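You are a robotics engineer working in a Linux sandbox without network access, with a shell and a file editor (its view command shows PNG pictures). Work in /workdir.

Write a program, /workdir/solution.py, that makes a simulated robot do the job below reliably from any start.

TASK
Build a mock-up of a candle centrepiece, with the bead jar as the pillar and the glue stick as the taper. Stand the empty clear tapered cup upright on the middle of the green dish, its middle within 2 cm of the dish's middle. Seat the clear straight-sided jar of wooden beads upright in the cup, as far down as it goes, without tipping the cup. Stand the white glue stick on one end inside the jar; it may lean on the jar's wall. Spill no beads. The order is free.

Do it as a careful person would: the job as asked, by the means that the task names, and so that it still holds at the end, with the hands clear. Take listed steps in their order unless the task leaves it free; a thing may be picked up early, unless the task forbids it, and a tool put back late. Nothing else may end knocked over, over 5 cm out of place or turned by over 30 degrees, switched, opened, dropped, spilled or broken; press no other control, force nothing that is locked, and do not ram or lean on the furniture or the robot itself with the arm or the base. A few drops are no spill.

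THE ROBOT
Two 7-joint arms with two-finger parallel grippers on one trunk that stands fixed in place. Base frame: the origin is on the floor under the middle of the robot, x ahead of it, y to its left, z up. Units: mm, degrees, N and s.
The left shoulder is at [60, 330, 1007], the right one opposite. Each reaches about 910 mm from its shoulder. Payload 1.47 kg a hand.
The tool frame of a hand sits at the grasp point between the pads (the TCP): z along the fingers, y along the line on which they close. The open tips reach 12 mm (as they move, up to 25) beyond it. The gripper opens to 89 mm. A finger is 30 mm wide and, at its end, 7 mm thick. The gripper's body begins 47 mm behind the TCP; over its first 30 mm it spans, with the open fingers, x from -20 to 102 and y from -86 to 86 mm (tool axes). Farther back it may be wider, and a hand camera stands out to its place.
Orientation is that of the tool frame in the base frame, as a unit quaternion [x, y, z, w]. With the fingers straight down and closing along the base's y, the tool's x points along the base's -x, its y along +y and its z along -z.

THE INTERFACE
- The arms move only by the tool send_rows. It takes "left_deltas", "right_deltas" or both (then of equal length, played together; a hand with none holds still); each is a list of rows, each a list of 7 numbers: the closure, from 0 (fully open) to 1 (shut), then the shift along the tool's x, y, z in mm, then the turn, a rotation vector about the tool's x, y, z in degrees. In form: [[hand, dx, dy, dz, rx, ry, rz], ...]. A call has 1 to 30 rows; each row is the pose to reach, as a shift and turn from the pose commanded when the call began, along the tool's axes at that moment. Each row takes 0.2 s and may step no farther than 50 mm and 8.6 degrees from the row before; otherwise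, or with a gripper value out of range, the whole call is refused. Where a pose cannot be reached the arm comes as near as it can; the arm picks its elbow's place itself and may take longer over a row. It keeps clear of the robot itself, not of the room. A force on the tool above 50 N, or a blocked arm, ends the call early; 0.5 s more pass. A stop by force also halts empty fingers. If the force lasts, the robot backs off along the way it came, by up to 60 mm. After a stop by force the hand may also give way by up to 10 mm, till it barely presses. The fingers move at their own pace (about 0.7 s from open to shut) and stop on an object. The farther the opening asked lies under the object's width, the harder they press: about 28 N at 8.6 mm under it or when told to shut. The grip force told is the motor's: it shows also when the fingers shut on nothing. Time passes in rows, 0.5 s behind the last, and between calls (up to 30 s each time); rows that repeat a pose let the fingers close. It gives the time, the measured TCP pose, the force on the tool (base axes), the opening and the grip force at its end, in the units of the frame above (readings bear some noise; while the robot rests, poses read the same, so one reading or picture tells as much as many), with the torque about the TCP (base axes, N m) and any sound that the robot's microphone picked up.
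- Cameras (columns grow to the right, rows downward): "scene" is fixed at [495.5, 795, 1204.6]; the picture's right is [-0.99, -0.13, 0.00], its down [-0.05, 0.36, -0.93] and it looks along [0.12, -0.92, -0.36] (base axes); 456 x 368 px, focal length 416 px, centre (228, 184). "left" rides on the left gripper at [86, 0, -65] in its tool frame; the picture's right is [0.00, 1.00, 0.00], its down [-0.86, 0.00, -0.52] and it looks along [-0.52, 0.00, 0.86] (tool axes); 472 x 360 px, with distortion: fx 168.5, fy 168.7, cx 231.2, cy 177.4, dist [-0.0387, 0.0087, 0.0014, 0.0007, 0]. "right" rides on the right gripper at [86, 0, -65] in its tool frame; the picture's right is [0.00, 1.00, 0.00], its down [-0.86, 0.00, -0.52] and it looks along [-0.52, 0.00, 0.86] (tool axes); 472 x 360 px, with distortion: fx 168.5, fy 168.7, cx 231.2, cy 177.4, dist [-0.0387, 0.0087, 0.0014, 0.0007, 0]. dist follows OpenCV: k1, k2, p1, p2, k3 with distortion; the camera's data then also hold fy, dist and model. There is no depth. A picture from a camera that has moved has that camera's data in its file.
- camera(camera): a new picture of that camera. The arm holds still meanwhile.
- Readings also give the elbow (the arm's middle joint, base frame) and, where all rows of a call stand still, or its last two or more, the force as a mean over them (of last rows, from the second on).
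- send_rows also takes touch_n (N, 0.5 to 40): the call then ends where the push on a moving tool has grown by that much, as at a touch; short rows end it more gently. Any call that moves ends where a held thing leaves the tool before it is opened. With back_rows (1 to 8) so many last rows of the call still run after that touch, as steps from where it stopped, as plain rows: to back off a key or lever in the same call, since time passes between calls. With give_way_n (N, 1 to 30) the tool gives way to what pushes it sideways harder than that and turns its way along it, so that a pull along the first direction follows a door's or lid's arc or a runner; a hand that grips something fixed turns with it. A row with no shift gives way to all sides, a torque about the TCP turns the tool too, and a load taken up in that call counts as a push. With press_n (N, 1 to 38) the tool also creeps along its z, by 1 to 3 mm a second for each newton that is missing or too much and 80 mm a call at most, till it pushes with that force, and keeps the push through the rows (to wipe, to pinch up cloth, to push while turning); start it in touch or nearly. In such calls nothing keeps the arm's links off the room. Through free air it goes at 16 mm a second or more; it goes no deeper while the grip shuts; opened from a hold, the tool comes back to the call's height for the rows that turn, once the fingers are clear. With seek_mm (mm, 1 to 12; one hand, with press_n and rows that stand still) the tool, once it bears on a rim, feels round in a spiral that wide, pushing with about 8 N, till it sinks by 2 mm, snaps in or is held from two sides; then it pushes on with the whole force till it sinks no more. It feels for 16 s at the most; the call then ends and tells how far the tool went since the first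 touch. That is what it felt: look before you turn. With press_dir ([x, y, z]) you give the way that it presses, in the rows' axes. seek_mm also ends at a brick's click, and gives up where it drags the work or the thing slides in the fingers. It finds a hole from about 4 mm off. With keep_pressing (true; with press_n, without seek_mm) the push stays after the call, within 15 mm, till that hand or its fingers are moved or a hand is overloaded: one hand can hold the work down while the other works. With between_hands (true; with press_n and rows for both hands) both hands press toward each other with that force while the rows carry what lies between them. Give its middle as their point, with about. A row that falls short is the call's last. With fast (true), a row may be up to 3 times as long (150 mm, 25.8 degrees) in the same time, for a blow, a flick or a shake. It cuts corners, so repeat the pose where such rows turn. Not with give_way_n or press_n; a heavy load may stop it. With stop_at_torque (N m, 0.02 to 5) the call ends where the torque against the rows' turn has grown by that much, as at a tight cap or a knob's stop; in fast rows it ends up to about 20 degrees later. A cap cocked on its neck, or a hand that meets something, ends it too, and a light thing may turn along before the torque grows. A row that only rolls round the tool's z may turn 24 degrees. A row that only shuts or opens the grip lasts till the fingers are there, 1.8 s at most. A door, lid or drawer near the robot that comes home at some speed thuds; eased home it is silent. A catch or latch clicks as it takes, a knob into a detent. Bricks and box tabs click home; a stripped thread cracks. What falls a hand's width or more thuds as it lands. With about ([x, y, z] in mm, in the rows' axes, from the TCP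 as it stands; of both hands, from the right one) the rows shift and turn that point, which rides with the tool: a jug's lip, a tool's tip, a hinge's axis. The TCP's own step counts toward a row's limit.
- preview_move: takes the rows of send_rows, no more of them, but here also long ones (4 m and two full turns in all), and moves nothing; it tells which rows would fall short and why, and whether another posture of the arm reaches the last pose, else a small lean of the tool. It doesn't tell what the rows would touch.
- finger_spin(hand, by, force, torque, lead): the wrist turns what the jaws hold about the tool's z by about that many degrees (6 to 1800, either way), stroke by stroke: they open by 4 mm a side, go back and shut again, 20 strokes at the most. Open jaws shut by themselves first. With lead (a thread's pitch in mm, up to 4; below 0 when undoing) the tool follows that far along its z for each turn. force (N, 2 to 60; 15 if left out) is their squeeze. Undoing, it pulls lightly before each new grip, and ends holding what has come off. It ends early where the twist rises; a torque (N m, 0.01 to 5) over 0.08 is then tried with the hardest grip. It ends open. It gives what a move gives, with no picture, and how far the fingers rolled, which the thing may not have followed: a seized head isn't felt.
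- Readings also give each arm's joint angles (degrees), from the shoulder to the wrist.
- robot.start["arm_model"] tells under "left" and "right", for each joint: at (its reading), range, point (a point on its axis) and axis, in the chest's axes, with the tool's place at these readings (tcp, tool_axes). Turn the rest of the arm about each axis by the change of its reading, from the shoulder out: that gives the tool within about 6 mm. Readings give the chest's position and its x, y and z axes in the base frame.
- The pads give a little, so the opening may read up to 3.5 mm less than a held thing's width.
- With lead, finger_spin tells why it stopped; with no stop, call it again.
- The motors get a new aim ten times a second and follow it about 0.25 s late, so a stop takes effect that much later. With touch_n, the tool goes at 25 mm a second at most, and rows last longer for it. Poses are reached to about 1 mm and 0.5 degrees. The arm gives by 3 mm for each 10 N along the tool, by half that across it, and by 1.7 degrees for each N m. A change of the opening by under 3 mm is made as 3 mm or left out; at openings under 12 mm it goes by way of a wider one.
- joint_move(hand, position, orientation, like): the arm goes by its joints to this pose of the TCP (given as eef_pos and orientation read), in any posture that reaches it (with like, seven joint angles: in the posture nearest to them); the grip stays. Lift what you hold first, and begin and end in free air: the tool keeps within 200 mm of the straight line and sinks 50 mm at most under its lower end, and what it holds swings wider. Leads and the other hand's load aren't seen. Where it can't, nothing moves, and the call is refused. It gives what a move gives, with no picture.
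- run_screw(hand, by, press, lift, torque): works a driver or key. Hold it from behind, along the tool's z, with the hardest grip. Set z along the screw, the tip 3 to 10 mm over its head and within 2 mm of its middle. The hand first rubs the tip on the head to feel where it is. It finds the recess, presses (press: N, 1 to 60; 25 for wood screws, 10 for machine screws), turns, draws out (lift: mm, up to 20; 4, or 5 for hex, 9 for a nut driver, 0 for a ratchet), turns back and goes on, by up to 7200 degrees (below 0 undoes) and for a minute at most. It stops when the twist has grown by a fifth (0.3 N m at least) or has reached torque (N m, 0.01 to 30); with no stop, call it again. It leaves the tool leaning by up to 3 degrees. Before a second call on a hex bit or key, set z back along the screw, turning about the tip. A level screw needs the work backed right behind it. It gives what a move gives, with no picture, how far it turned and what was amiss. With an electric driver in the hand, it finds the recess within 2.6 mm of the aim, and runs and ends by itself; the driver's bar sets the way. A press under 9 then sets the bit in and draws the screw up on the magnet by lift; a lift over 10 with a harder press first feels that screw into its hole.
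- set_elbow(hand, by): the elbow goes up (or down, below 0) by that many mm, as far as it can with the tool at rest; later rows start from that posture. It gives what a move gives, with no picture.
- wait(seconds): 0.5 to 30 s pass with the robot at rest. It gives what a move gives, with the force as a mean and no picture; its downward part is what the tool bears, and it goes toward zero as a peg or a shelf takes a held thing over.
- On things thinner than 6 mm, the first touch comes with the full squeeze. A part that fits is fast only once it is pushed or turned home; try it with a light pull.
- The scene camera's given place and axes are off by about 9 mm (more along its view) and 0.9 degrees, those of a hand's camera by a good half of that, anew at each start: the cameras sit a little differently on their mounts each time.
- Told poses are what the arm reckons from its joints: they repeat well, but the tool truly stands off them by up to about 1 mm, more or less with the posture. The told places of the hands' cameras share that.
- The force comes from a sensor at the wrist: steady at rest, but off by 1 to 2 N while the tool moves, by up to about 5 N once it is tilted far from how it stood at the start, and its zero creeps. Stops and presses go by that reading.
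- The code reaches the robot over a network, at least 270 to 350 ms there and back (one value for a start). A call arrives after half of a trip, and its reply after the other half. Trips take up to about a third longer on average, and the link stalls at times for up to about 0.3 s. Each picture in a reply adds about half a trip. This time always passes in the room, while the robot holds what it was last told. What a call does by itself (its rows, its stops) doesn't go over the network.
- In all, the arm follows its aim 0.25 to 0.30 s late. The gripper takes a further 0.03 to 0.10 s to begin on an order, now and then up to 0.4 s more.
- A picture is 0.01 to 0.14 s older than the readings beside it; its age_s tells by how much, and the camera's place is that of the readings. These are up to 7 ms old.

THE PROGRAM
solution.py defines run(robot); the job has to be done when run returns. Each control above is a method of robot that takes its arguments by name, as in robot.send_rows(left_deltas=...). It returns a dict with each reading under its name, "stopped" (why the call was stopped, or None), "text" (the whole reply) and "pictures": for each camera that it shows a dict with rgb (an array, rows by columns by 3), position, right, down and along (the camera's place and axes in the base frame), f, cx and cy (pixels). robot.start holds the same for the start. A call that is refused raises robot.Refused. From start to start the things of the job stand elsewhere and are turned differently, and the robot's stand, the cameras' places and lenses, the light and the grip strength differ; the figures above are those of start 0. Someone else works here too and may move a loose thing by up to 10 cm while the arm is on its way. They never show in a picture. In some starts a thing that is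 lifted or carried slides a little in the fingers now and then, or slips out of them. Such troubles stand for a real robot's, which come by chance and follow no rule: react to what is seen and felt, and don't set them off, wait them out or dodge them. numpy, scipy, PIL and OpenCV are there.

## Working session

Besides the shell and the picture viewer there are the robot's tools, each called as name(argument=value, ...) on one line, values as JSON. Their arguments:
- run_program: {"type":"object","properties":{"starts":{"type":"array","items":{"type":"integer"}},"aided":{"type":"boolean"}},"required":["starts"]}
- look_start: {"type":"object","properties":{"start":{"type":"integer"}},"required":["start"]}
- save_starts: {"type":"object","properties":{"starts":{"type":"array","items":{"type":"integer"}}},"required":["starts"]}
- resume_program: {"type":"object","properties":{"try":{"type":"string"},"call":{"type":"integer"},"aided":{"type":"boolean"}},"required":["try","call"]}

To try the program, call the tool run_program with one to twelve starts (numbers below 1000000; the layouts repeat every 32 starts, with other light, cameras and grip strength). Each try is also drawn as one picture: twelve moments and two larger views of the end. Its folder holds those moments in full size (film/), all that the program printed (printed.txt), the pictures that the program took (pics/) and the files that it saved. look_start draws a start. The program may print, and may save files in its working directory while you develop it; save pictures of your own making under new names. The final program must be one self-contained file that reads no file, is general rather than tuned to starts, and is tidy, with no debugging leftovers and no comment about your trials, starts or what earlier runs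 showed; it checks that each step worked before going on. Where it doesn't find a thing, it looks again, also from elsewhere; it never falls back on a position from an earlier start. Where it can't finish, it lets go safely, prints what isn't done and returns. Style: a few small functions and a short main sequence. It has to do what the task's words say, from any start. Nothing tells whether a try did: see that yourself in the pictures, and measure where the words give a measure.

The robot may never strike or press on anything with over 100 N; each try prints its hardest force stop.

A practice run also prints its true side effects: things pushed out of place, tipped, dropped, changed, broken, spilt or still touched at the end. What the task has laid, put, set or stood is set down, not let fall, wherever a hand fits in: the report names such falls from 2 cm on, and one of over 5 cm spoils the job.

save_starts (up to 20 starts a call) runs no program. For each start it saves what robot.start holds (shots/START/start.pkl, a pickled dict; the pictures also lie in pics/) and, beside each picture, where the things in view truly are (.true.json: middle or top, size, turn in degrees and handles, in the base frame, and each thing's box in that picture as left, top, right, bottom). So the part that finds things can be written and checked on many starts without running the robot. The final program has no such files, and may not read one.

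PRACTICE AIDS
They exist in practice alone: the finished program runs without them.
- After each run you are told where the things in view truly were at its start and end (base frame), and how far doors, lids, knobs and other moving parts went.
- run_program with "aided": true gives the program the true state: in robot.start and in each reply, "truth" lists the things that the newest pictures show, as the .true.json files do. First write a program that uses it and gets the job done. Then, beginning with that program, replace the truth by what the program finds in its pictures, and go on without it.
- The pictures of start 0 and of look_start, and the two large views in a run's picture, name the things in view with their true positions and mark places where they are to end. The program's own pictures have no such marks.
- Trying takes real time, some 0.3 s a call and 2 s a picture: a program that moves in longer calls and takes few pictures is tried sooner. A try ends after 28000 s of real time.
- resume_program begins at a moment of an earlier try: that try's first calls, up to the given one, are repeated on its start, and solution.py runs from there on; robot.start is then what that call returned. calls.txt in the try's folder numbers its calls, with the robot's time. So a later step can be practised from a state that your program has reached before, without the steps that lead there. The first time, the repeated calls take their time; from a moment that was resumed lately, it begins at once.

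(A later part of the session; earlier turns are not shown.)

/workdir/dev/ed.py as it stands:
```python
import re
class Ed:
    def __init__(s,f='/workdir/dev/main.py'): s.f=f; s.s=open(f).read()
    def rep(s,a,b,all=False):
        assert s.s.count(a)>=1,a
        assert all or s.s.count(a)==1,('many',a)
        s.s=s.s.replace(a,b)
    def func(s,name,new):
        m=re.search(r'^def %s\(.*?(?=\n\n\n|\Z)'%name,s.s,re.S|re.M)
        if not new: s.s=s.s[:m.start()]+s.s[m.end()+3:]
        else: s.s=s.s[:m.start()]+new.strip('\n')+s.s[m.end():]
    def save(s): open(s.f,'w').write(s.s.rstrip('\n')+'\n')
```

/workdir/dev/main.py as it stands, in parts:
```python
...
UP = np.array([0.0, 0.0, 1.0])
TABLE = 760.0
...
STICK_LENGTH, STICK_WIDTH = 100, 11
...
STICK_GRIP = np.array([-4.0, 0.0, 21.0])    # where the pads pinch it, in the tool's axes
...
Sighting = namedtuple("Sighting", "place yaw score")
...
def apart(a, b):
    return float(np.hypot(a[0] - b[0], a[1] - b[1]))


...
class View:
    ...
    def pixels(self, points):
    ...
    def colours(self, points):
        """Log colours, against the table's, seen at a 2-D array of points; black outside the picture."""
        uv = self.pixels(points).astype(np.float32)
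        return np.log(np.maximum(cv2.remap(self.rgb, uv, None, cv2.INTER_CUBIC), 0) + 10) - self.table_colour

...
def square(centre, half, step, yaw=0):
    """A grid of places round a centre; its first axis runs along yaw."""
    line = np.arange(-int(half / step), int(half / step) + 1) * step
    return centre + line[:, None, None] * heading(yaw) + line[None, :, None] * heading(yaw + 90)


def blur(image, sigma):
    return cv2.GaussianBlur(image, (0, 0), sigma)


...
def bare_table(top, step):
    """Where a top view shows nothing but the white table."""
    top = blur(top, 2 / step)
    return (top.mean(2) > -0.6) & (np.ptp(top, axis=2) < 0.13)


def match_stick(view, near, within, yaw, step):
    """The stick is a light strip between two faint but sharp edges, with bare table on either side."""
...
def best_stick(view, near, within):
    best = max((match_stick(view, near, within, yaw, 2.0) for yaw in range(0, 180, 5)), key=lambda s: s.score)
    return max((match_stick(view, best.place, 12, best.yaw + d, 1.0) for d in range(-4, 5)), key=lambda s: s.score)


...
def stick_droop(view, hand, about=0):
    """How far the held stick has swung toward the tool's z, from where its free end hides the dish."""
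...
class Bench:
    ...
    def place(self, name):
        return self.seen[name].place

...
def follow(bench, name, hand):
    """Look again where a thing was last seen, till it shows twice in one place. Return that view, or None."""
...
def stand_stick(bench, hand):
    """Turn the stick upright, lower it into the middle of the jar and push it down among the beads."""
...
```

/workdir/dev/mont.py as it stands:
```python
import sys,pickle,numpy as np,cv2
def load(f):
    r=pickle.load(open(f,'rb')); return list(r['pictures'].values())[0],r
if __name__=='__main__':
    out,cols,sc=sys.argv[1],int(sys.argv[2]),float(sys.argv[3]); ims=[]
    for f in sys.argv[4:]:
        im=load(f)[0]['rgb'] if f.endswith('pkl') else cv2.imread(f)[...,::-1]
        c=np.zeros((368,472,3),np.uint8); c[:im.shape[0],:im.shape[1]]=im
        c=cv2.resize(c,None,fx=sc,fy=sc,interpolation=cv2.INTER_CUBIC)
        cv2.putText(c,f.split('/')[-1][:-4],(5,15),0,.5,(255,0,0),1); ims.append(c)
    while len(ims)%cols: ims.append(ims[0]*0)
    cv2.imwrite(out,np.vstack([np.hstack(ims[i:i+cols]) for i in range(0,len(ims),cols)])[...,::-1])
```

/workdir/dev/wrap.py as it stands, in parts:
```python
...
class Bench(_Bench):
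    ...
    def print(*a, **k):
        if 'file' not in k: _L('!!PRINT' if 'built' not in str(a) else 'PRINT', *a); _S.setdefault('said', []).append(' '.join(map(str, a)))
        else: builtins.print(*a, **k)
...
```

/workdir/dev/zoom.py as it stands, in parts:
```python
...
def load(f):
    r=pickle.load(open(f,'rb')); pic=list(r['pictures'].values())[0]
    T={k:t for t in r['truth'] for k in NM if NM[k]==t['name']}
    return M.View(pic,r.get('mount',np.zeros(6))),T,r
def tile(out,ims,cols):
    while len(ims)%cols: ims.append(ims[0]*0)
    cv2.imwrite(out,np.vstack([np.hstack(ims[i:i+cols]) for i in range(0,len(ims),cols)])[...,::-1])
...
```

```bash
cd /workdir && python3 dev/mont.py /tmp/a.png 2 1.5 runs/020_start59/{39,40}_*.pkl $(ls runs/020_start27/*stand_stick.pkl) runs/020_start59/38_*.pkl; grep -n -e 'pic' -e find runs/020_start31/log.txt | awk '$2>200 && $2<300' | cut -c1-150 | head -40
```

```text
159: 211.9 #125 pic 52_r_bring_stick.free_spot.survey
160: 211.9 #126 pic 53_r_bring_stick.free_spot.survey
161: 211.9 #127 pic 54_r_bring_stick.free_spot.survey
162: 211.9 #128 pic 55_r_bring_stick.free_spot.survey
164: 216.2 #130 pic 56_r_locate.follow
165: 216.2 #131 pic 57_r_locate.follow
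166: 216.2 #132 pic 58_r_locate.follow
167: 216.2 #133 pic 59_r_locate.follow
168: 216.2     find stick w140: ([628.7, -197.1], 90, 0.79) err [-1.3  2.9]
169: 225.4 #134 r move/pick_stick/bring_stick [ 629.  -151.5  960.3] o 88.8 F [0.1, 0.1, -0.7] q [ -8  28  33  85 -16  72 -63]  
170: 226.9 #135 r jaws/pick_stick/bring_stick [ 628.8 -151.6  960. ] o 34.1 F [-0.1, 0.0, -0.8] q [ -8  28  33  85 -16  72 -63]  
171: 228.9 !!MOVED stick [630.0, -200.0, 765.0] -> [595.0, -252.0, 766.0] tilt 90 yaw 0.0 180.0 move/pick_stick/bring_stick
172: 228.9 #136 r move/pick_stick/bring_stick [ 628.4 -151.3  804.5] o 34.1 F [-0.1, -0.2, -0.9] q [ -6  39  28  95 -22  52 -59]  
173: 230.9 !!MOVED stick [595.0, -252.0, 766.0] -> [583.0, -265.0, 766.0] tilt 90 yaw 180.0 180.0 move/pick_stick/bring_stick
174: 230.9 #137 r move/pick_stick/bring_stick [ 628.8 -151.4  785.1] o 34.1 F [-0.3, -0.4, -0.2] q [ -5  40  27  96 -23  50 -58] stopped in row 2 (rig
175: 232.0 #138 r move/pick_stick/bring_stick [ 628.7 -151.4  786. ] o 34.1 F [-0.1, 0.0, -0.8] q [ -5  40  27  96 -23  50 -58]  
176: 233.4 #139 r jaws/grip/pick_stick [ 627.8 -150.8  786. ] o 2.4 F [0.0, 0.1, -0.6] q [ -5  40  27  96 -23  50 -58]  
184: 249.5 #146 pic 60_l_locate.follow
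185: 249.5     find dish w140: ([711.3, 330.1], 0, 0.73) err [-0.7  0.1]
186: 249.5     find jar in cup w30: ([711.2, 330.1], 0, 0.77) err [-0.8  0.1]
188: 255.0 #148 pic 61_l_locate.follow
189: 255.0     find stick w140: None !!MISSED
192: 259.2 #151 pic 62_l_locate.follow
193: 259.2     find stick w140: None !!MISSED
195: 262.0 #153 pic 63_l_locate.follow
196: 262.0 #154 pic 64_l_locate.follow
197: 262.0     find stick w140: None !!MISSED
201: 273.5 #158 pic 65_r_bring_stick.locate.survey
202: 273.5 #159 pic 66_r_bring_stick.locate.survey
203: 273.5     find stick w210: ([847.5, -173.1], 25, 0.53) err [264.5  91.9] wrong
205: 278.5 #161 pic 67_r_locate.follow
206: 278.5 #162 pic 68_r_locate.follow
207: 278.5     find stick w140: None
210: 283.1 #165 pic 69_r_locate.follow
211: 283.1 #166 pic 70_r_locate.follow
212: 283.1 #167 pic 71_r_locate.follow
213: 283.1 #168 pic 72_r_locate.follow
214: 283.1     find stick w140: None
216: 287.4 #170 pic 73_r_locate.follow
217: 287.4 #171 pic 74_r_locate.follow
```

View /tmp/a.png

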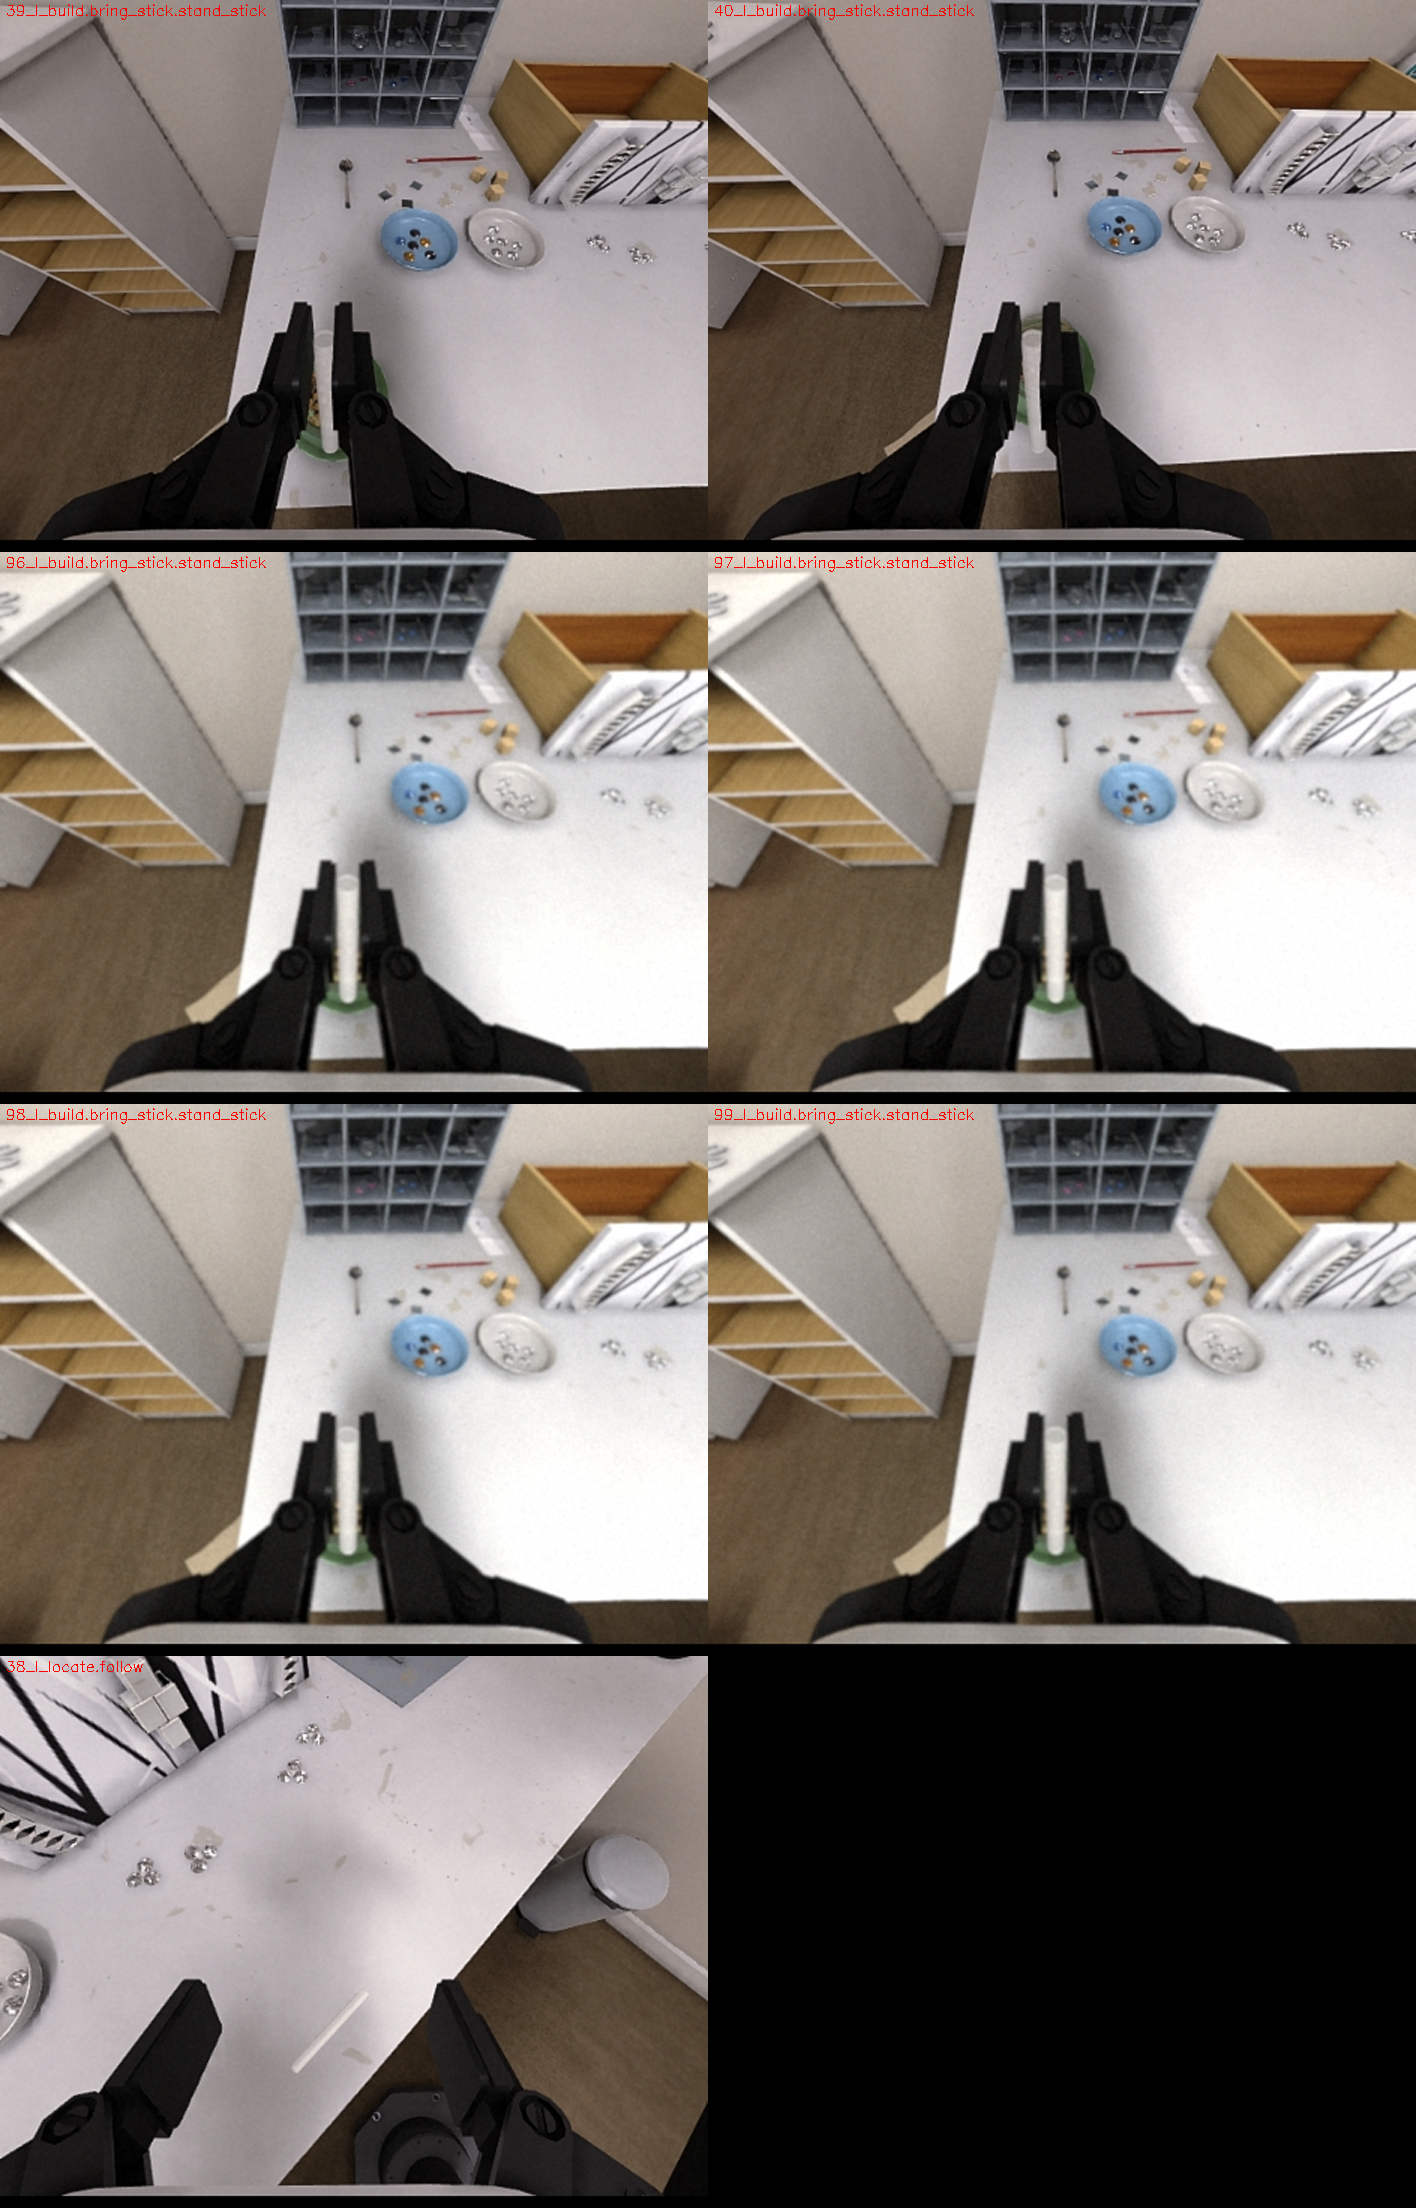

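```bash
cd /workdir && cat > /tmp/d.py <<'E'
import sys,numpy as np,cv2
sys.path.insert(0,'dev'); import main as M, zoom as Z
from scipy.spatial.transform import Rotation as R
np.set_printoptions(suppress=True,linewidth=200,precision=2)
class H: pass
ims=[]
for f in sys.argv[1:]:
    v,T,r=Z.load(f); h=H(); h.place=r['cmd'][0]; h.attitude=R.from_quat(r['cmd'][1])
    angles=np.arange(-10,46.,3)
    ends=R.from_euler('y',angles[:,None],degrees=True).apply([9-M.STICK_LENGTH,0,-M.STICK_WIDTH/2])
    pts=(M.STICK_GRIP+ends)[:,None]+np.linspace((0,-2,0),(0,2,0),3)
    P=h.place+pts@h.attitude.as_matrix().T
    c=v.colours(P).mean(1)
    print(f, r['mount'].round(1)); print(' mean',c.mean(1)); print(' ptp ',np.ptp(c,axis=1))
    im=cv2.resize(v.picture['rgb'][180:340,160:300],None,fx=4,fy=4,interpolation=cv2.INTER_CUBIC)
    for u in v.pixels(P[:,1]): cv2.circle(im,(int((u[0]-160+.5)*4),int((u[1]-180+.5)*4)),1,(255,0,0),-1)
    ims.append(im)
Z.tile('/tmp/a.png',ims,3)
E
python3 /tmp/d.py runs/020_start59/{39,40}_*.pkl runs/020_start27/96_*
```

```text
runs/020_start59/39_l_build.bring_stick.stand_stick.pkl [ 9.3  2.3  5.9 -0.2  0.5  0. ]
 mean [-0.16 -0.31 -0.68  0.05  0.03  0.05 -0.6  -0.83 -0.9  -0.97 -1.14 -1.12 -0.7  -1.13 -0.89 -0.87 -0.79 -0.77 -0.86]
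 ptp  [0.02 0.01 0.29 0.04 0.04 0.03 0.05 0.06 0.03 0.09 0.06 0.02 0.02 0.07 0.06 0.05 0.03 0.07 0.05]
runs/020_start59/40_l_build.bring_stick.stand_stick.pkl [ 9.3  2.3  5.9 -0.2  0.5  0. ]
 mean [-1.19 -0.11 -0.1   0.05  0.06  0.08 -0.29 -0.44 -0.71 -0.95 -1.02 -0.96 -0.56 -0.92 -0.86 -0.84 -0.72 -0.67 -0.73]
 ptp  [0.44 0.01 0.01 0.02 0.03 0.02 0.04 0.05 0.06 0.04 0.04 0.01 0.02 0.05 0.05 0.04 0.05 0.05 0.06]
runs/020_start27/96_l_build.bring_stick.stand_stick.pkl [ 1.2 -2.8  2.7  0.4 -0.2 -0.1]
 mean [-0.14 -0.21 -0.47 -1.05  0.05  0.06  0.11  0.1   0.1   0.09  0.1   0.1   0.12  0.13  0.11  0.11  0.12  0.11  0.13]
 ptp  [0.02 0.03 0.09 0.36 0.03 0.02 0.03 0.02 0.02 0.02 0.02 0.02 0.02 0.03 0.02 0.02 0.03 0.02 0.03]
```

View /tmp/a.png

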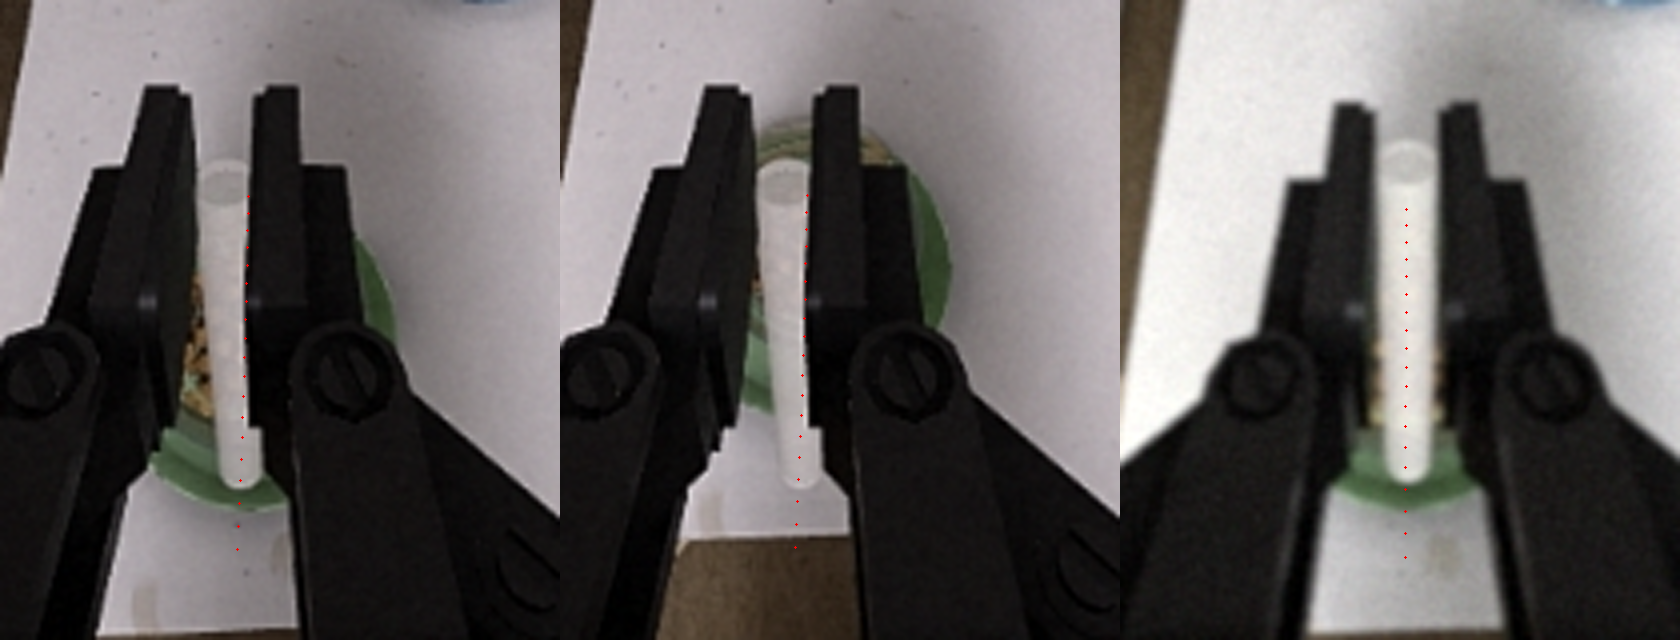

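```bash
cd /workdir && cat > dev/drp.py <<'E'
import sys,glob,numpy as np,cv2
sys.path.insert(0,'dev'); import main as M, zoom as Z
from main import *
class H: pass
def new(view, hand, about=0):
    angles = about + np.arange(36.0)
    ends = Rotation.from_euler("y", angles[:, None], degrees=True).apply([9 - STICK_LENGTH, 0, -STICK_WIDTH / 2])
    points = (STICK_GRIP + ends)[:, None] + np.linspace((0, -4, 0), (0, 4, 0), 9)
    colours = view.colours(hand.place + points @ hand.attitude.as_matrix().T)
    plain = np.clip((0.14 - np.ptp(colours, axis=2)) / 0.05, -1, 1)
    shown = colours.max(2) > np.where(plain > 0, -0.6, -1.2)
    white = (plain * shown).sum(1) / np.maximum(shown.sum(1), 3)
    return angles[np.cumsum(white[::-1])[::-1].argmax()], white
rows=[]
for f in sorted(glob.glob('runs/*/*stand_stick.pkl')):
    v,T,r=Z.load(f)
    if 'stick' not in T or 'cmd' not in r: continue
    h=H(); h.place=r['cmd'][0]; h.attitude=Rotation.from_quat(r['cmd'][1])
    w=Rotation.from_quat(r['arm'][1]).inv().apply(T['stick']['centre']-r['arm'][0])-STICK_GRIP; true=np.degrees(np.arctan2(w[2],-w[0]))
    back=(np.array(T['jar']['centre'][:2])-h.place[:2])@h.attitude.apply(UP)[:2]/np.linalg.norm(h.attitude.apply(UP)[:2]) if 'jar' in T else 0
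    about=22 if back>28 else 0
    o=M.stick_droop(v,h,about); n,wh=new(v,h,about); t=np.clip(true,about,about+35)
    rows.append((o-t,n-t))
    if abs(n-t)>3.5 or true>12 or (abs(o-t)>4 and '59' not in f): print(f[5:20],f.split('/')[-1][:3],'about',about,'true %.0f len %.0f old %d new %d mount %.0f'%(true,np.hypot(w[0],w[2]),o,n,r['mount'][0]), ''.join('+' if x>.5 else '-' if x<-.5 else '.' for x in wh))
rows=np.array(rows); print(len(rows),np.abs(rows).mean(0),(np.abs(rows)>5).sum(0))
E
python3 dev/drp.py
```

```text
007_start0/38_r 38_ about 0 true 36 len 46 old 0 new 0 mount -0 ++++++++++++++++++++++++++++++++++++
007_start0/39_r 39_ about 22 true 36 len 46 old 22 new 22 mount -0 ++++++++++++++++++++++++++++++++++++
007_start0/40_r 40_ about 0 true 38 len 46 old 23 new 23 mount -0 -----------------------.++++++++++++
008_start3/25_r 25_ about 22 true 27 len 44 old 22 new 22 mount -7 ++++++++++++++++++++++++++++++++++++
008_start3/26_r 26_ about 0 true 28 len 44 old 29 new 30 mount -7 -----------------------------.++++++
008_start3/27_r 27_ about 0 true 28 len 44 old 29 new 29 mount -7 -----------------------------.++++++
008_start3/28_r 28_ about 0 true 27 len 45 old 30 new 30 mount -7 ------------------------------++++++
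009_start4/20_r 20_ about 0 true 28 len 45 old 30 new 30 mount -2 -----------------------------..+++++
020_start29/35_ 35_ about 0 true 19 len 41 old 20 new 20 mount 3 --------------------++++++++++++++++
94 [9.15643657 1.12513012] [26  4]
```

```bash
cd /workdir && python3 dev/mont.py /tmp/b.png 3 1.2 runs/020_start31/{56,61,62,63,65,76}_*.pkl; grep -e 'find stick' runs/020_start31/log.txt | cut -c1-120 | tail -40 | awk '{$1=$1};1' | cut -c1-90 | grep -v 'w140: None$'
```

```text
216.2 find stick w140: ([628.7, -197.1], 90, 0.79) err [-1.3 2.9]
255.0 find stick w140: None !!MISSED
259.2 find stick w140: None !!MISSED
262.0 find stick w140: None !!MISSED
273.5 find stick w210: ([847.5, -173.1], 25, 0.53) err [264.5 91.9] wrong
293.1 find stick w210: None missed
297.4 find stick w210: ([830.0, -210.4], 151, 0.52) err [247. 54.6] wrong
319.3 find stick w210: None missed
324.9 find stick w210: None missed
330.8 find stick w210: None missed
336.2 find stick w210: None
342.0 find stick w210: None missed
346.9 find stick w210: ([865.5, -350.5], 121, 0.56) err [282.5 -85.5] wrong
369.0 find stick w210: None missed
374.3 find stick w210: ([888.3, -478.7], 50, 0.65) err [ 305.3 -213.7] wrong
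381.3 find stick w210: None
384.6 find stick w210: None
389.8 find stick w210: None
394.4 find stick w210: ([873.9, -130.1], 136, 0.52) err [290.9 134.9] wrong
407.0 find stick w210: None
410.3 find stick w210: None
414.1 find stick w210: None
418.2 find stick w210: None
422.3 find stick w210: None
426.1 find stick w210: None
429.8 find stick w210: None
434.1 find stick w210: None
438.4 find stick w210: None
441.8 find stick w210: None
445.5 find stick w210: None
450.1 find stick w210: None
```

View /tmp/b.png

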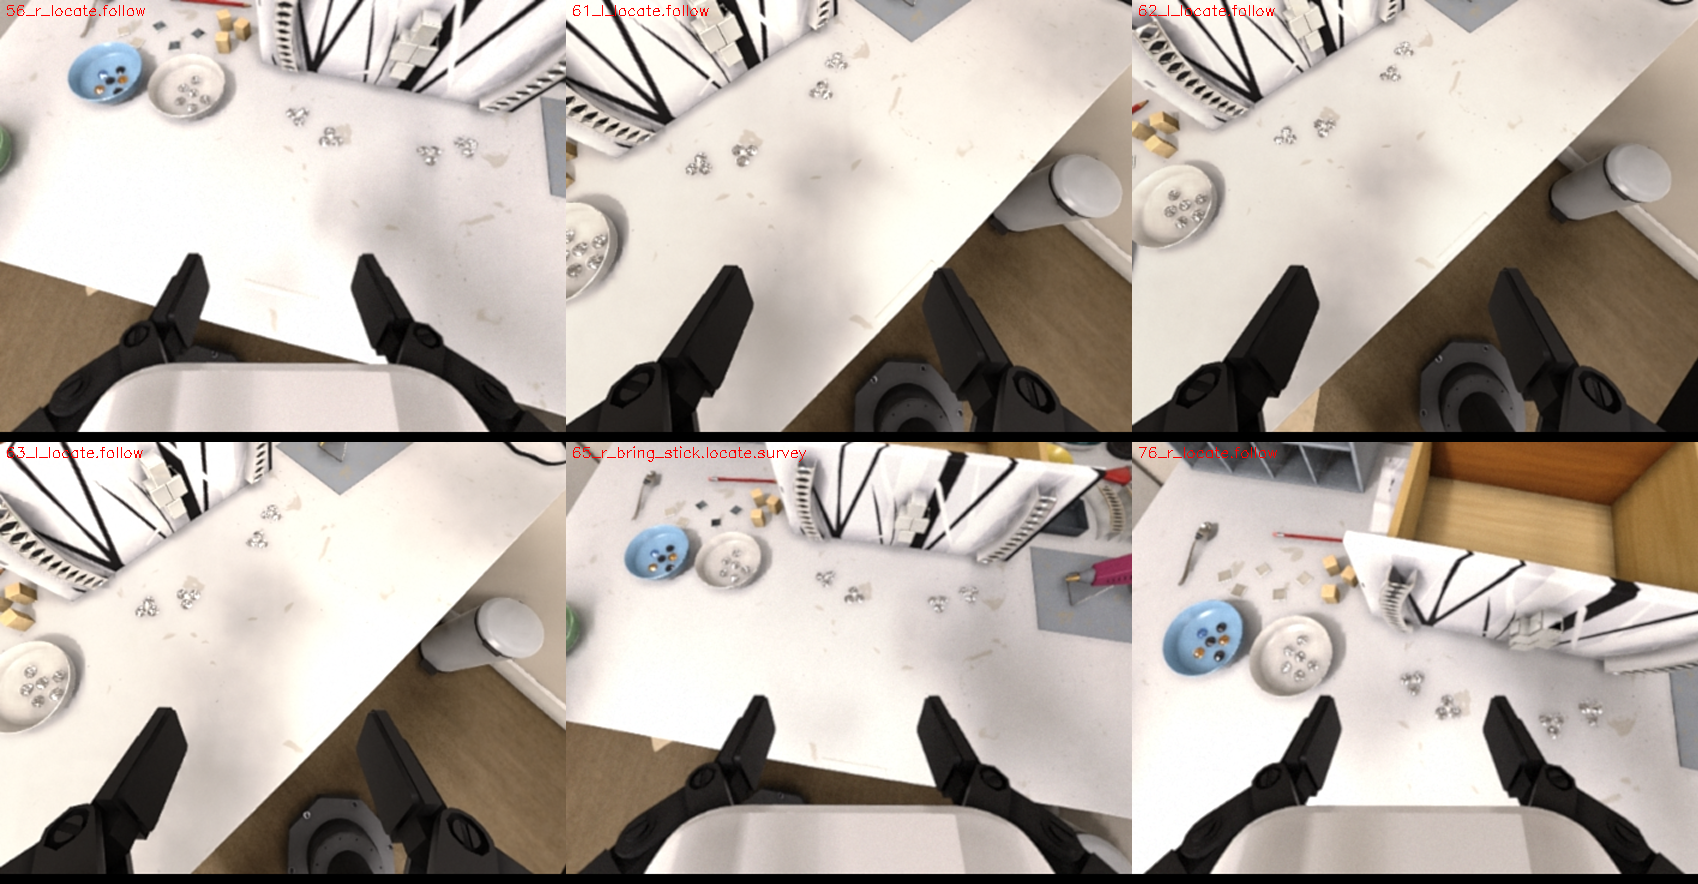

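```bash
cd /workdir && cat > /tmp/e.py <<'E'
import sys,glob,numpy as np,cv2
sys.path.insert(0,'dev'); import main as M, zoom as Z
ims=[]
c=np.array([583.,-265])
fs=sorted(glob.glob('runs/020_start31/*.pkl'),key=lambda f:int(f.split('/')[-1].split('_')[0]))[60:]
for f in fs:
    v,T,r=Z.load(f); u=v.pixels(np.r_[c,765])
    if not(20<u[0]<450 and 10<u[1]<300): continue
    top=v.top(M.square(c,80,1.0),765.5)[::-1,::-1]; g=top.mean(2)
    ref=np.median(g[55:70,40:120])
    if ref<-.5: continue
    im=np.clip(200+(top-np.median(top[55:70,40:120],axis=(0,1)))*900,0,255).astype(np.uint8)[30:120]
    im=cv2.resize(im,None,fx=2,fy=2,interpolation=cv2.INTER_CUBIC)
    val=v.rgb[int(u[1])-3,int(u[0])]
    cv2.putText(im,f.split('/')[-1][:5]+' %d,%d %s'%(u[0],u[1],val.astype(int)),(3,172),0,.45,(255,0,0),1); ims.append(im)
print(len(ims)); Z.tile('/tmp/a.png',ims[::max(1,len(ims)//24)][:25],5)
E
python3 /tmp/e.py
```

```text
31
```

View /tmp/a.png

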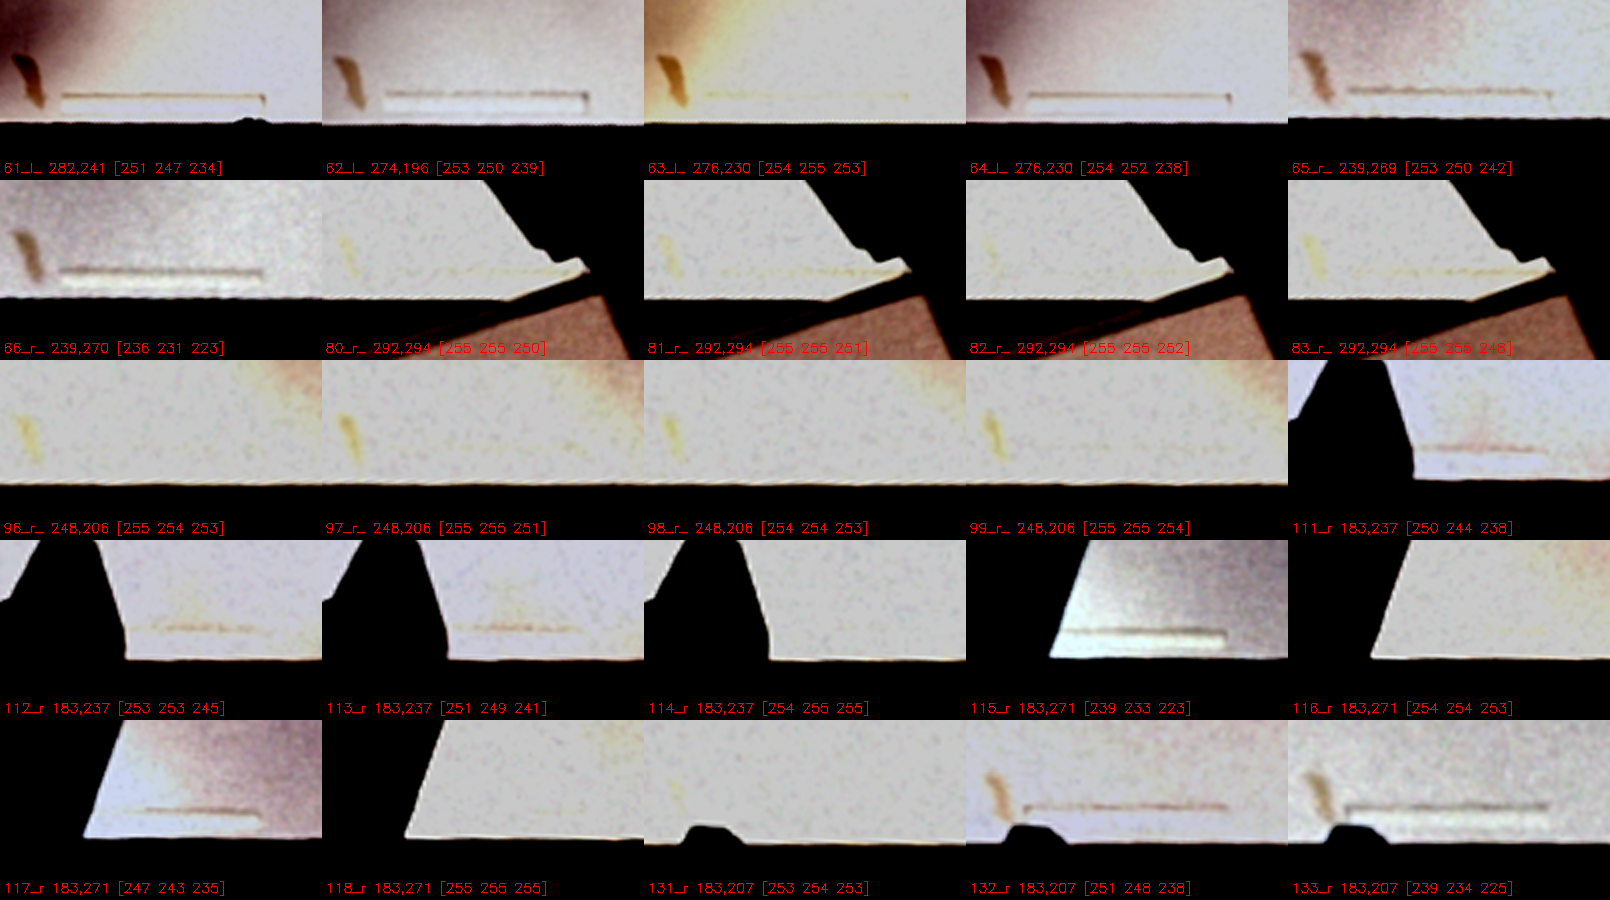

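```bash
cd /workdir && cat dev/evf.py; cat > /tmp/e.py <<'E'
import sys,glob,numpy as np,cv2
sys.path.insert(0,'dev'); import main as M, zoom as Z
ims=[]
for d in sorted(glob.glob('runs/020_*')+glob.glob('runs/014_*')+glob.glob('runs/010_*')):
  best=None
  for f in sorted(glob.glob(d+'/*follow.pkl')):
    v,T,r=Z.load(f)
    if 'stick' not in T: continue
    c=np.array(T['stick']['centre'])
    if c[2]>770 or abs(T['stick']['yaw'])>3 or abs(r['cmd'][0][2]-930)>12 or M.apart(r['cmd'][0],c)>40: continue
    if best is None or v.washed_out<best[0].washed_out: best=(v,c,f)
  if not best: continue
  v,c,f=best
  top=v.top(M.square(c[:2],70,1.0),765.5)[::-1,::-1]
  im=np.clip(150+(top-np.median(top[50:90,30:110],axis=(0,1)))*900,0,255).astype(np.uint8)[40:100]
  im=cv2.resize(im,None,fx=2,fy=2,interpolation=cv2.INTER_CUBIC)
  prof=top[40:100,35:105].mean((1,2)); prof-=np.median(prof)
  for i in range(59): cv2.line(im,(int(25+prof[i]*250),2*i),(int(25+prof[i+1]*250),2*i+2),(255,0,0),1)
  cv2.putText(im,f.split('/')[-2][1:]+'/'+f.split('/')[-1][:4],(100,12),0,.4,(255,0,0),1); ims.append(im)
print(len(ims)); Z.tile('/tmp/a.png',ims[:36],6)
E
python3 /tmp/e.py
```

```text
"""evf.py name glob... : score at truth / best false score per picture kind"""
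import sys,glob,re,collections,numpy as np
sys.path.insert(0,'dev'); import main as M; from zoom import load
from multiprocessing import Pool
name=sys.argv[1]
def one(f):
    v,T,r=load(f); kind=re.sub(r'^\d+_._','',f.split('/')[-1][:-4]); held=r['holding']
    th='jar' if name=='nest' else name
    if kind=='get_ready' or held==th or 'stick' in kind and name!='stick' and name!='dish': return
    tcp=r['arm'][0]; out=[]
    def run(c,within,foot,present,tag):
        if name=='stick':
            s=M.best_stick(v,c+(20,-15),within); e=s.place-c
            return (tag,f,s.score if present and np.hypot(*e)<12 else np.nan,e,s.score if not present or np.hypot(*e)>=12 else 0)
        step=1. if within<=150 else 2.
        g=M.square(c,within+70,step); sc=M.FINDERS['jar in cup' if name=='nest' else name][0](v,g,step,foot); d=np.linalg.norm(g-c,axis=2)
        tol=6 if step==1 else 16
        i=np.unravel_index(np.where(d<=tol,sc,-9).argmax(),sc.shape)
        far=(d<=within)&(d>(14 if name=='cup' and step==1 else 45)) if present else d<=within
        e=g[i]-c; o=M.heading(np.degrees(np.arctan2(*(r['arm'][0][:2]-M.SHOULDER['left' if '_l_' in f else 'right'])[::-1])))
        return (tag,f,sc[i] if present else np.nan,np.array([e@o,np.cross(np.r_[o,0],np.r_[e,0])[2]]),np.where(far,sc,-9).max())
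    t=T.get(th); c=t and np.array(t['centre'][:2]); foot=t and t['foot_top_z'][0]
    dish=T.get('dish') and np.array(T['dish']['centre'][:2])
    d=t and M.apart(c,tcp)
    if 'survey' in kind:
        if t and name!='nest' and M.apart(c,v.place)<260 and foot<763 and v.pixels(M.at(c,800))[1]<230: out.append(run(c,250,M.TABLE,True,'survey'))
    elif name=='dish':
        if t and d<170 and not 'pick' in kind: out.append(run(c,130,M.TABLE,True,kind+' d%d'%(round(d/50)*50)+(' jar' if 'jar' in T and M.apart(T['jar']['centre'],c)<30 else '')))
    elif name=='stick':
        if t and kind.endswith('locate') and d<100 and foot<770 and not held: out.append(run(c,130,0,True,kind))
        elif kind.endswith('locate') and (not t or d>230): out.append(run(v.place[:2],130,0,False,'absent'))
    elif 'inspect' in kind or 'jar_into' in kind:
        if dish is None: return
        dd=M.apart(dish,tcp); there=bool(t) and M.apart(c,dish)<25; nested='jar' in T and M.apart(T['jar']['centre'],dish)<25 and not held
        if name=='cup' and 80<dd<170 and not nested: out.append(run(c if there else dish,25,M.IN_DISH,there,kind+(' absent' if not there else '')))
        if name=='nest' and dd<70 and not held: out.append(run(c if there else dish,25,M.IN_CUP,there,kind+(' absent' if not there else '')))
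    elif name!='nest' and not held:
        if t and d<75: out.append(run(c,110,M.TABLE if foot<762 else M.IN_DISH,True,kind+' d%d'%(round(d/45)*45)))
        elif not t or d>110: out.append(run(tcp[:2],20 if 'pick' in kind else 60,M.TABLE,False,'absent '+kind))
    return out
if __name__=='__main__':
    fs=sorted(f for p in sys.argv[2:] for f in glob.glob(p+'/*.pkl')); R=collections.defaultdict(list)
    for o in Pool().map(one,fs):
        for x in o or []: R[x[0]].append(x[1:])
    sh=lambda f:f[6:8]+'s'+f.split('start')[1][:6].split('_')[0]
    for k,x in sorted(R.items()):
        s=np.array([a[1] for a in x]); fa=np.array([a[3] for a in x]); ok=~np.isnan(s); e=np.array([a[2] for a in x])[ok]
        line='%-36s n%3d'%(k[-36:],len(x))
        if ok.any(): line+=' true min %.2f (%s) p10 %.2f med %.2f err %s sd %s max %.1f'%(np.nanmin(s),sh(x[np.nanargmin(s)][0]),np.nanpercentile(s,10),np.nanmedian(s),e.mean(0).round(1),e.std(0).round(1),np.hypot(*e.T).max())
        print(line,'| false max %.2f (%s)'%(fa.max(),sh(x[fa.argmax()][0])), 'BEATEN %d'%(fa>s).sum() if (fa>s).any() else '')
23
```

View /tmp/a.png

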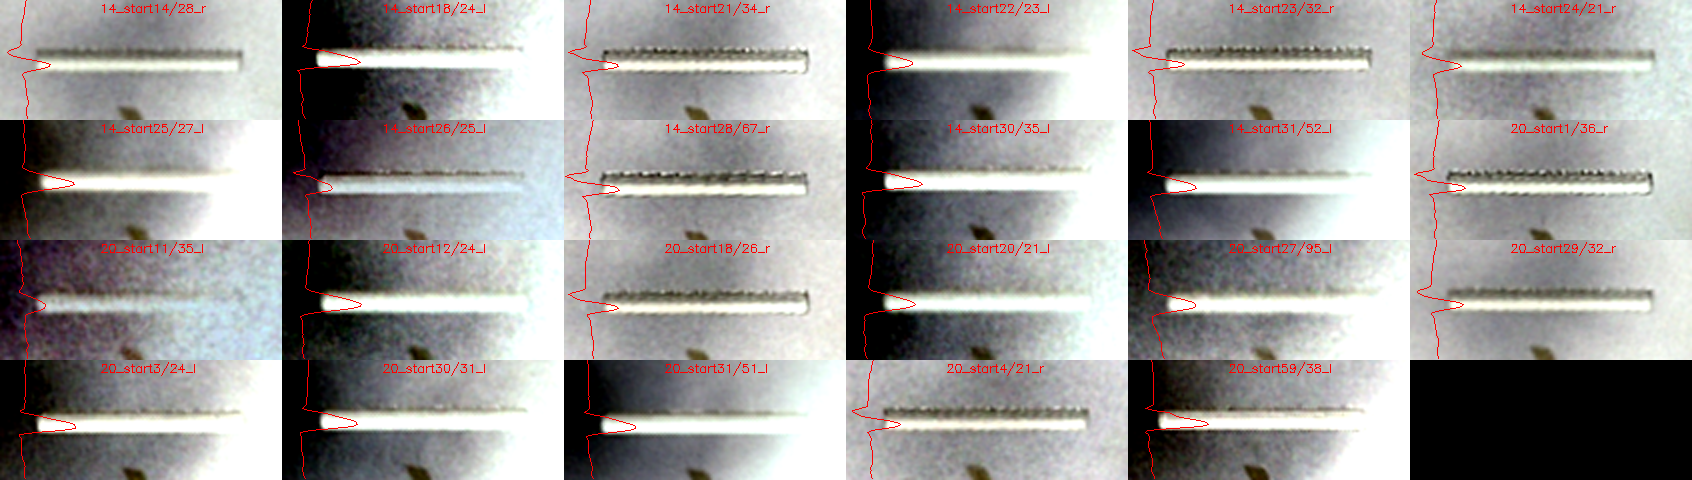

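```bash
cd /workdir && cp dev/main.py dev/main_020.py && python3 - <<'E'
import sys; sys.path.insert(0,'dev')
from ed import Ed
e=Ed()
e.func('match_stick','''def match_stick(view, near, within, yaw, step):
    """The stick is a light strip between two faint but sharp edges, with bare table on either side.
    Where it lies along the table's edge, only its inner side shows."""
    def aside(image, mm):
        return np.roll(image, round(mm / step), 1)

    def lengthwise(image):
        return cv2.blur(image.astype(np.float32), (3, int(70 / step)))

    grid = square(near, within + 75, step, yaw)
    top = view.top(grid, TABLE + STICK_WIDTH / 2)
    bare = cv2.erode(bare_table(top, step).astype(np.uint8), np.ones((3, 5)))
    floor = lengthwise((top.mean(2) < -0.6) & (top[..., 0] - top[..., 2] > 0.2)) > 0.5
    grey = cv2.GaussianBlur(top.mean(2), (0, 0), 0.7, sigmaY=2 / step)
    slope = np.gradient(grey, step, axis=1)
    slope -= median_filter(slope, (1, int(12 / step) * 2 + 1))
    grain = blur(np.minimum(np.abs(slope), 0.01) * ~floor, 20 / step) / (blur(1.0 * ~floor, 20 / step) + 0.01)
    edge = np.clip(slope / (0.001 + 2 * grain), -1, 1) * bare
    along = np.abs(np.arange(-int(64 / step), int(64 / step) + 1) * step)
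    line = cv2.filter2D(edge, -1, np.where(along <= STICK_LENGTH / 2, 1.0, -1.0)[:, None] * step / STICK_LENGTH)
    rise, fall = (np.maximum(side * aside(line, side * 3.2), side * aside(line, side * 5.2)) for side in (1, -1))
    beyond = round(11 / step)
    uneven = sum(np.abs(np.roll(grey, beyond, axis) - np.roll(grey, -beyond, axis)) for axis in (0, 1))
    score = (rise + fall) / 4 + np.minimum(rise, fall) / 2 - 3 * np.maximum(lengthwise(np.minimum(uneven, 0.4)) - 0.09, 0)
    at_edge = np.maximum(rise * aside(floor, -18), fall * aside(floor, 18)) * lengthwise(bare & aside(bare, -1) & aside(bare, 1))
    score = blur(np.maximum(score, 0.9 * at_edge), 0.7)
    score[np.linalg.norm(grid - near, axis=2) > within] = -1
    best = np.unravel_index(score.argmax(), score.shape)
    return Sighting(grid[best], yaw, score[best])
''')
e.func('stick_droop','''def stick_droop(view, hand, about=0):
    """How far the held stick has swung toward the tool's z, from where its free end hides the dish."""
    angles = about + np.arange(36.0)
    ends = Rotation.from_euler("y", angles[:, None], degrees=True).apply([9 - STICK_LENGTH, 0, -STICK_WIDTH / 2])
    points = (STICK_GRIP + ends)[:, None] + np.linspace((0, -4, 0), (0, 4, 0), 9)
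    colours = view.colours(hand.place + points @ hand.attitude.as_matrix().T)
    plain = np.clip((0.14 - np.ptp(colours, axis=2)) / 0.05, -1, 1)
    no_finger = colours.max(2) > np.where(plain > 0, -0.6, -1.2)
    white = (plain * no_finger).sum(1) / np.maximum(no_finger.sum(1), 3)
    return angles[np.cumsum(white[::-1])[::-1].argmax()]
''')
e.save()
E
cat > dev/edge.py <<'E'
"""stick finder: real pictures (old vs new), synthetic table edges, false hits"""
import sys,glob,numpy as np,cv2,collections
sys.path.insert(0,'dev'); import main as M, main_020 as O, zoom as Z
from multiprocessing import Pool
def paint(v,x):
    g=M.square(np.array([x-200,v.place[1]]),500,.5); m=np.zeros((360,472),np.float32)
    P=np.array([[x,y,760] for y in np.linspace(v.place[1]-450,v.place[1]+450,200)]+[[x-90,y,760] for y in np.linspace(v.place[1]+450,v.place[1]-450,200)])
    P=P[((P-v.place)@v.axes)[:,2]>60]; q=(P-v.place)@v.axes; P=P[np.abs(q[:,:2]/q[:,2:]).max(1)<1.7]
    big=np.zeros((1440,1888),np.uint8); cv2.fillPoly(big,[((v.pixels(P)+.5)*4).astype(np.int32)],255)
    m=cv2.GaussianBlur(cv2.resize(big,(472,360),interpolation=cv2.INTER_AREA)/255.,(0,0),.7)*(v.rgb.mean(2)>60)
    fl=(np.exp(v.table_colour)-10)*np.array([.46,.35,.26])+np.random.default_rng(0).normal(0,2.5,v.rgb.shape)
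    v.rgb=(v.rgb*(1-m[...,None])+fl*m[...,None]).astype(np.float32); return v
def one(f):
    v,T,r=Z.load(f); out=[]
    if r['holding'] or 'cmd' not in r: return out
    c=T.get('stick') and np.array(T['stick']['centre']); tcp=r['cmd'][0]
    if '020_start31' in f and int(f.split('/')[-1].split('_')[0])>60: c=np.array([583,-265,765.])
    lying=c is not None and c[2]<770
    wide='survey' in f; near=v.place[:2]; within=210 if wide else 140
    a,b=(m.best_stick(v,near,within) for m in (O,M))
    there=lying and M.apart(c,near)<within-20 and v.pixels(c)[1]<285
    hit=[lying and M.apart(s.place,c)<25 for s in (a,b)]
    out.append(('wide' if wide else 'close',f,there,hit,a.score,b.score,b.place,b.place-c[:2] if lying else None))
    if there and not wide and hit[0] and a.score>.62 and T.get('stick') and abs(T['stick']['yaw'])<3 and M.apart(c,tcp)<60:
        for d in (6,9,13,17,23):
            w=paint(Z.load(f)[0],c[0]-d); a,b=(m.best_stick(w,near,within) for m in (O,M))
            out.append(('syn%02d'%d,f,True,[M.apart(s.place,c)<25 for s in (a,b)],a.score,b.score,b.place,b.place-c[:2]))
    return out
if __name__=='__main__':
    fs=sorted(f for p in sys.argv[1:] for f in glob.glob(p+'/*.pkl') if 'follow' in f or 'survey' in f); R=collections.defaultdict(list)
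    for o in Pool().map(one,fs,4):
        for x in o: R[x[0]].append(x[1:])
    for k,X in sorted(R.items()):
        th=.62*(.8 if k=='wide' else 1); P=[x for x in X if x[1]]
        print(k,'n',len(X),'present',len(P),'found old/new',[sum(x[2][i] and x[3+i]>th for x in P) for i in (0,1)],'false old/new',[sum((not x[2][i]) and x[3+i]>th for x in X) for i in (0,1)],
          'err',np.round(np.mean([x[6] for x in P if x[2][1]],0),1),np.round(np.std([x[6] for x in P if x[2][1]],0),1))
        for x in [x for x in X if not x[2][1] and x[4]>th and x[4]>x[3]+.02][:8]: print('    false',x[0][5:24],'%.2f %.2f'%x[3:5],x[5].round())
        if k in('wide','close'): print('   31:',[(x[0].split('/')[-1][:3],round(float(x[4]),2),x[6].round().tolist() if x[2][1] else None) for x in P if '020_start31' in x[0]][-22:])
E
nproc; time OMP_NUM_THREADS=1 python3 dev/edge.py 'runs/020_*' 'runs/014_*'
```

```text
2
Still running in the background as job /tmp/bash_jobs.1000/7ccc1bde1591 (pid 5898).
```

```bash
cd /workdir && cat /tmp/bash_jobs.1000/7ccc1bde1591/stdout; fs=""; for s in 11 18 12 30 3 4; do n=$(grep -B1 'find dish w110' runs/020_start$s/log.txt | grep pic | tail -1 | awk '{print $4}'); fs="$fs runs/020_start$s/$n.pkl"; done; python3 dev/mont.py /tmp/a.png 3 1.1 $fs
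```

```text
2
```

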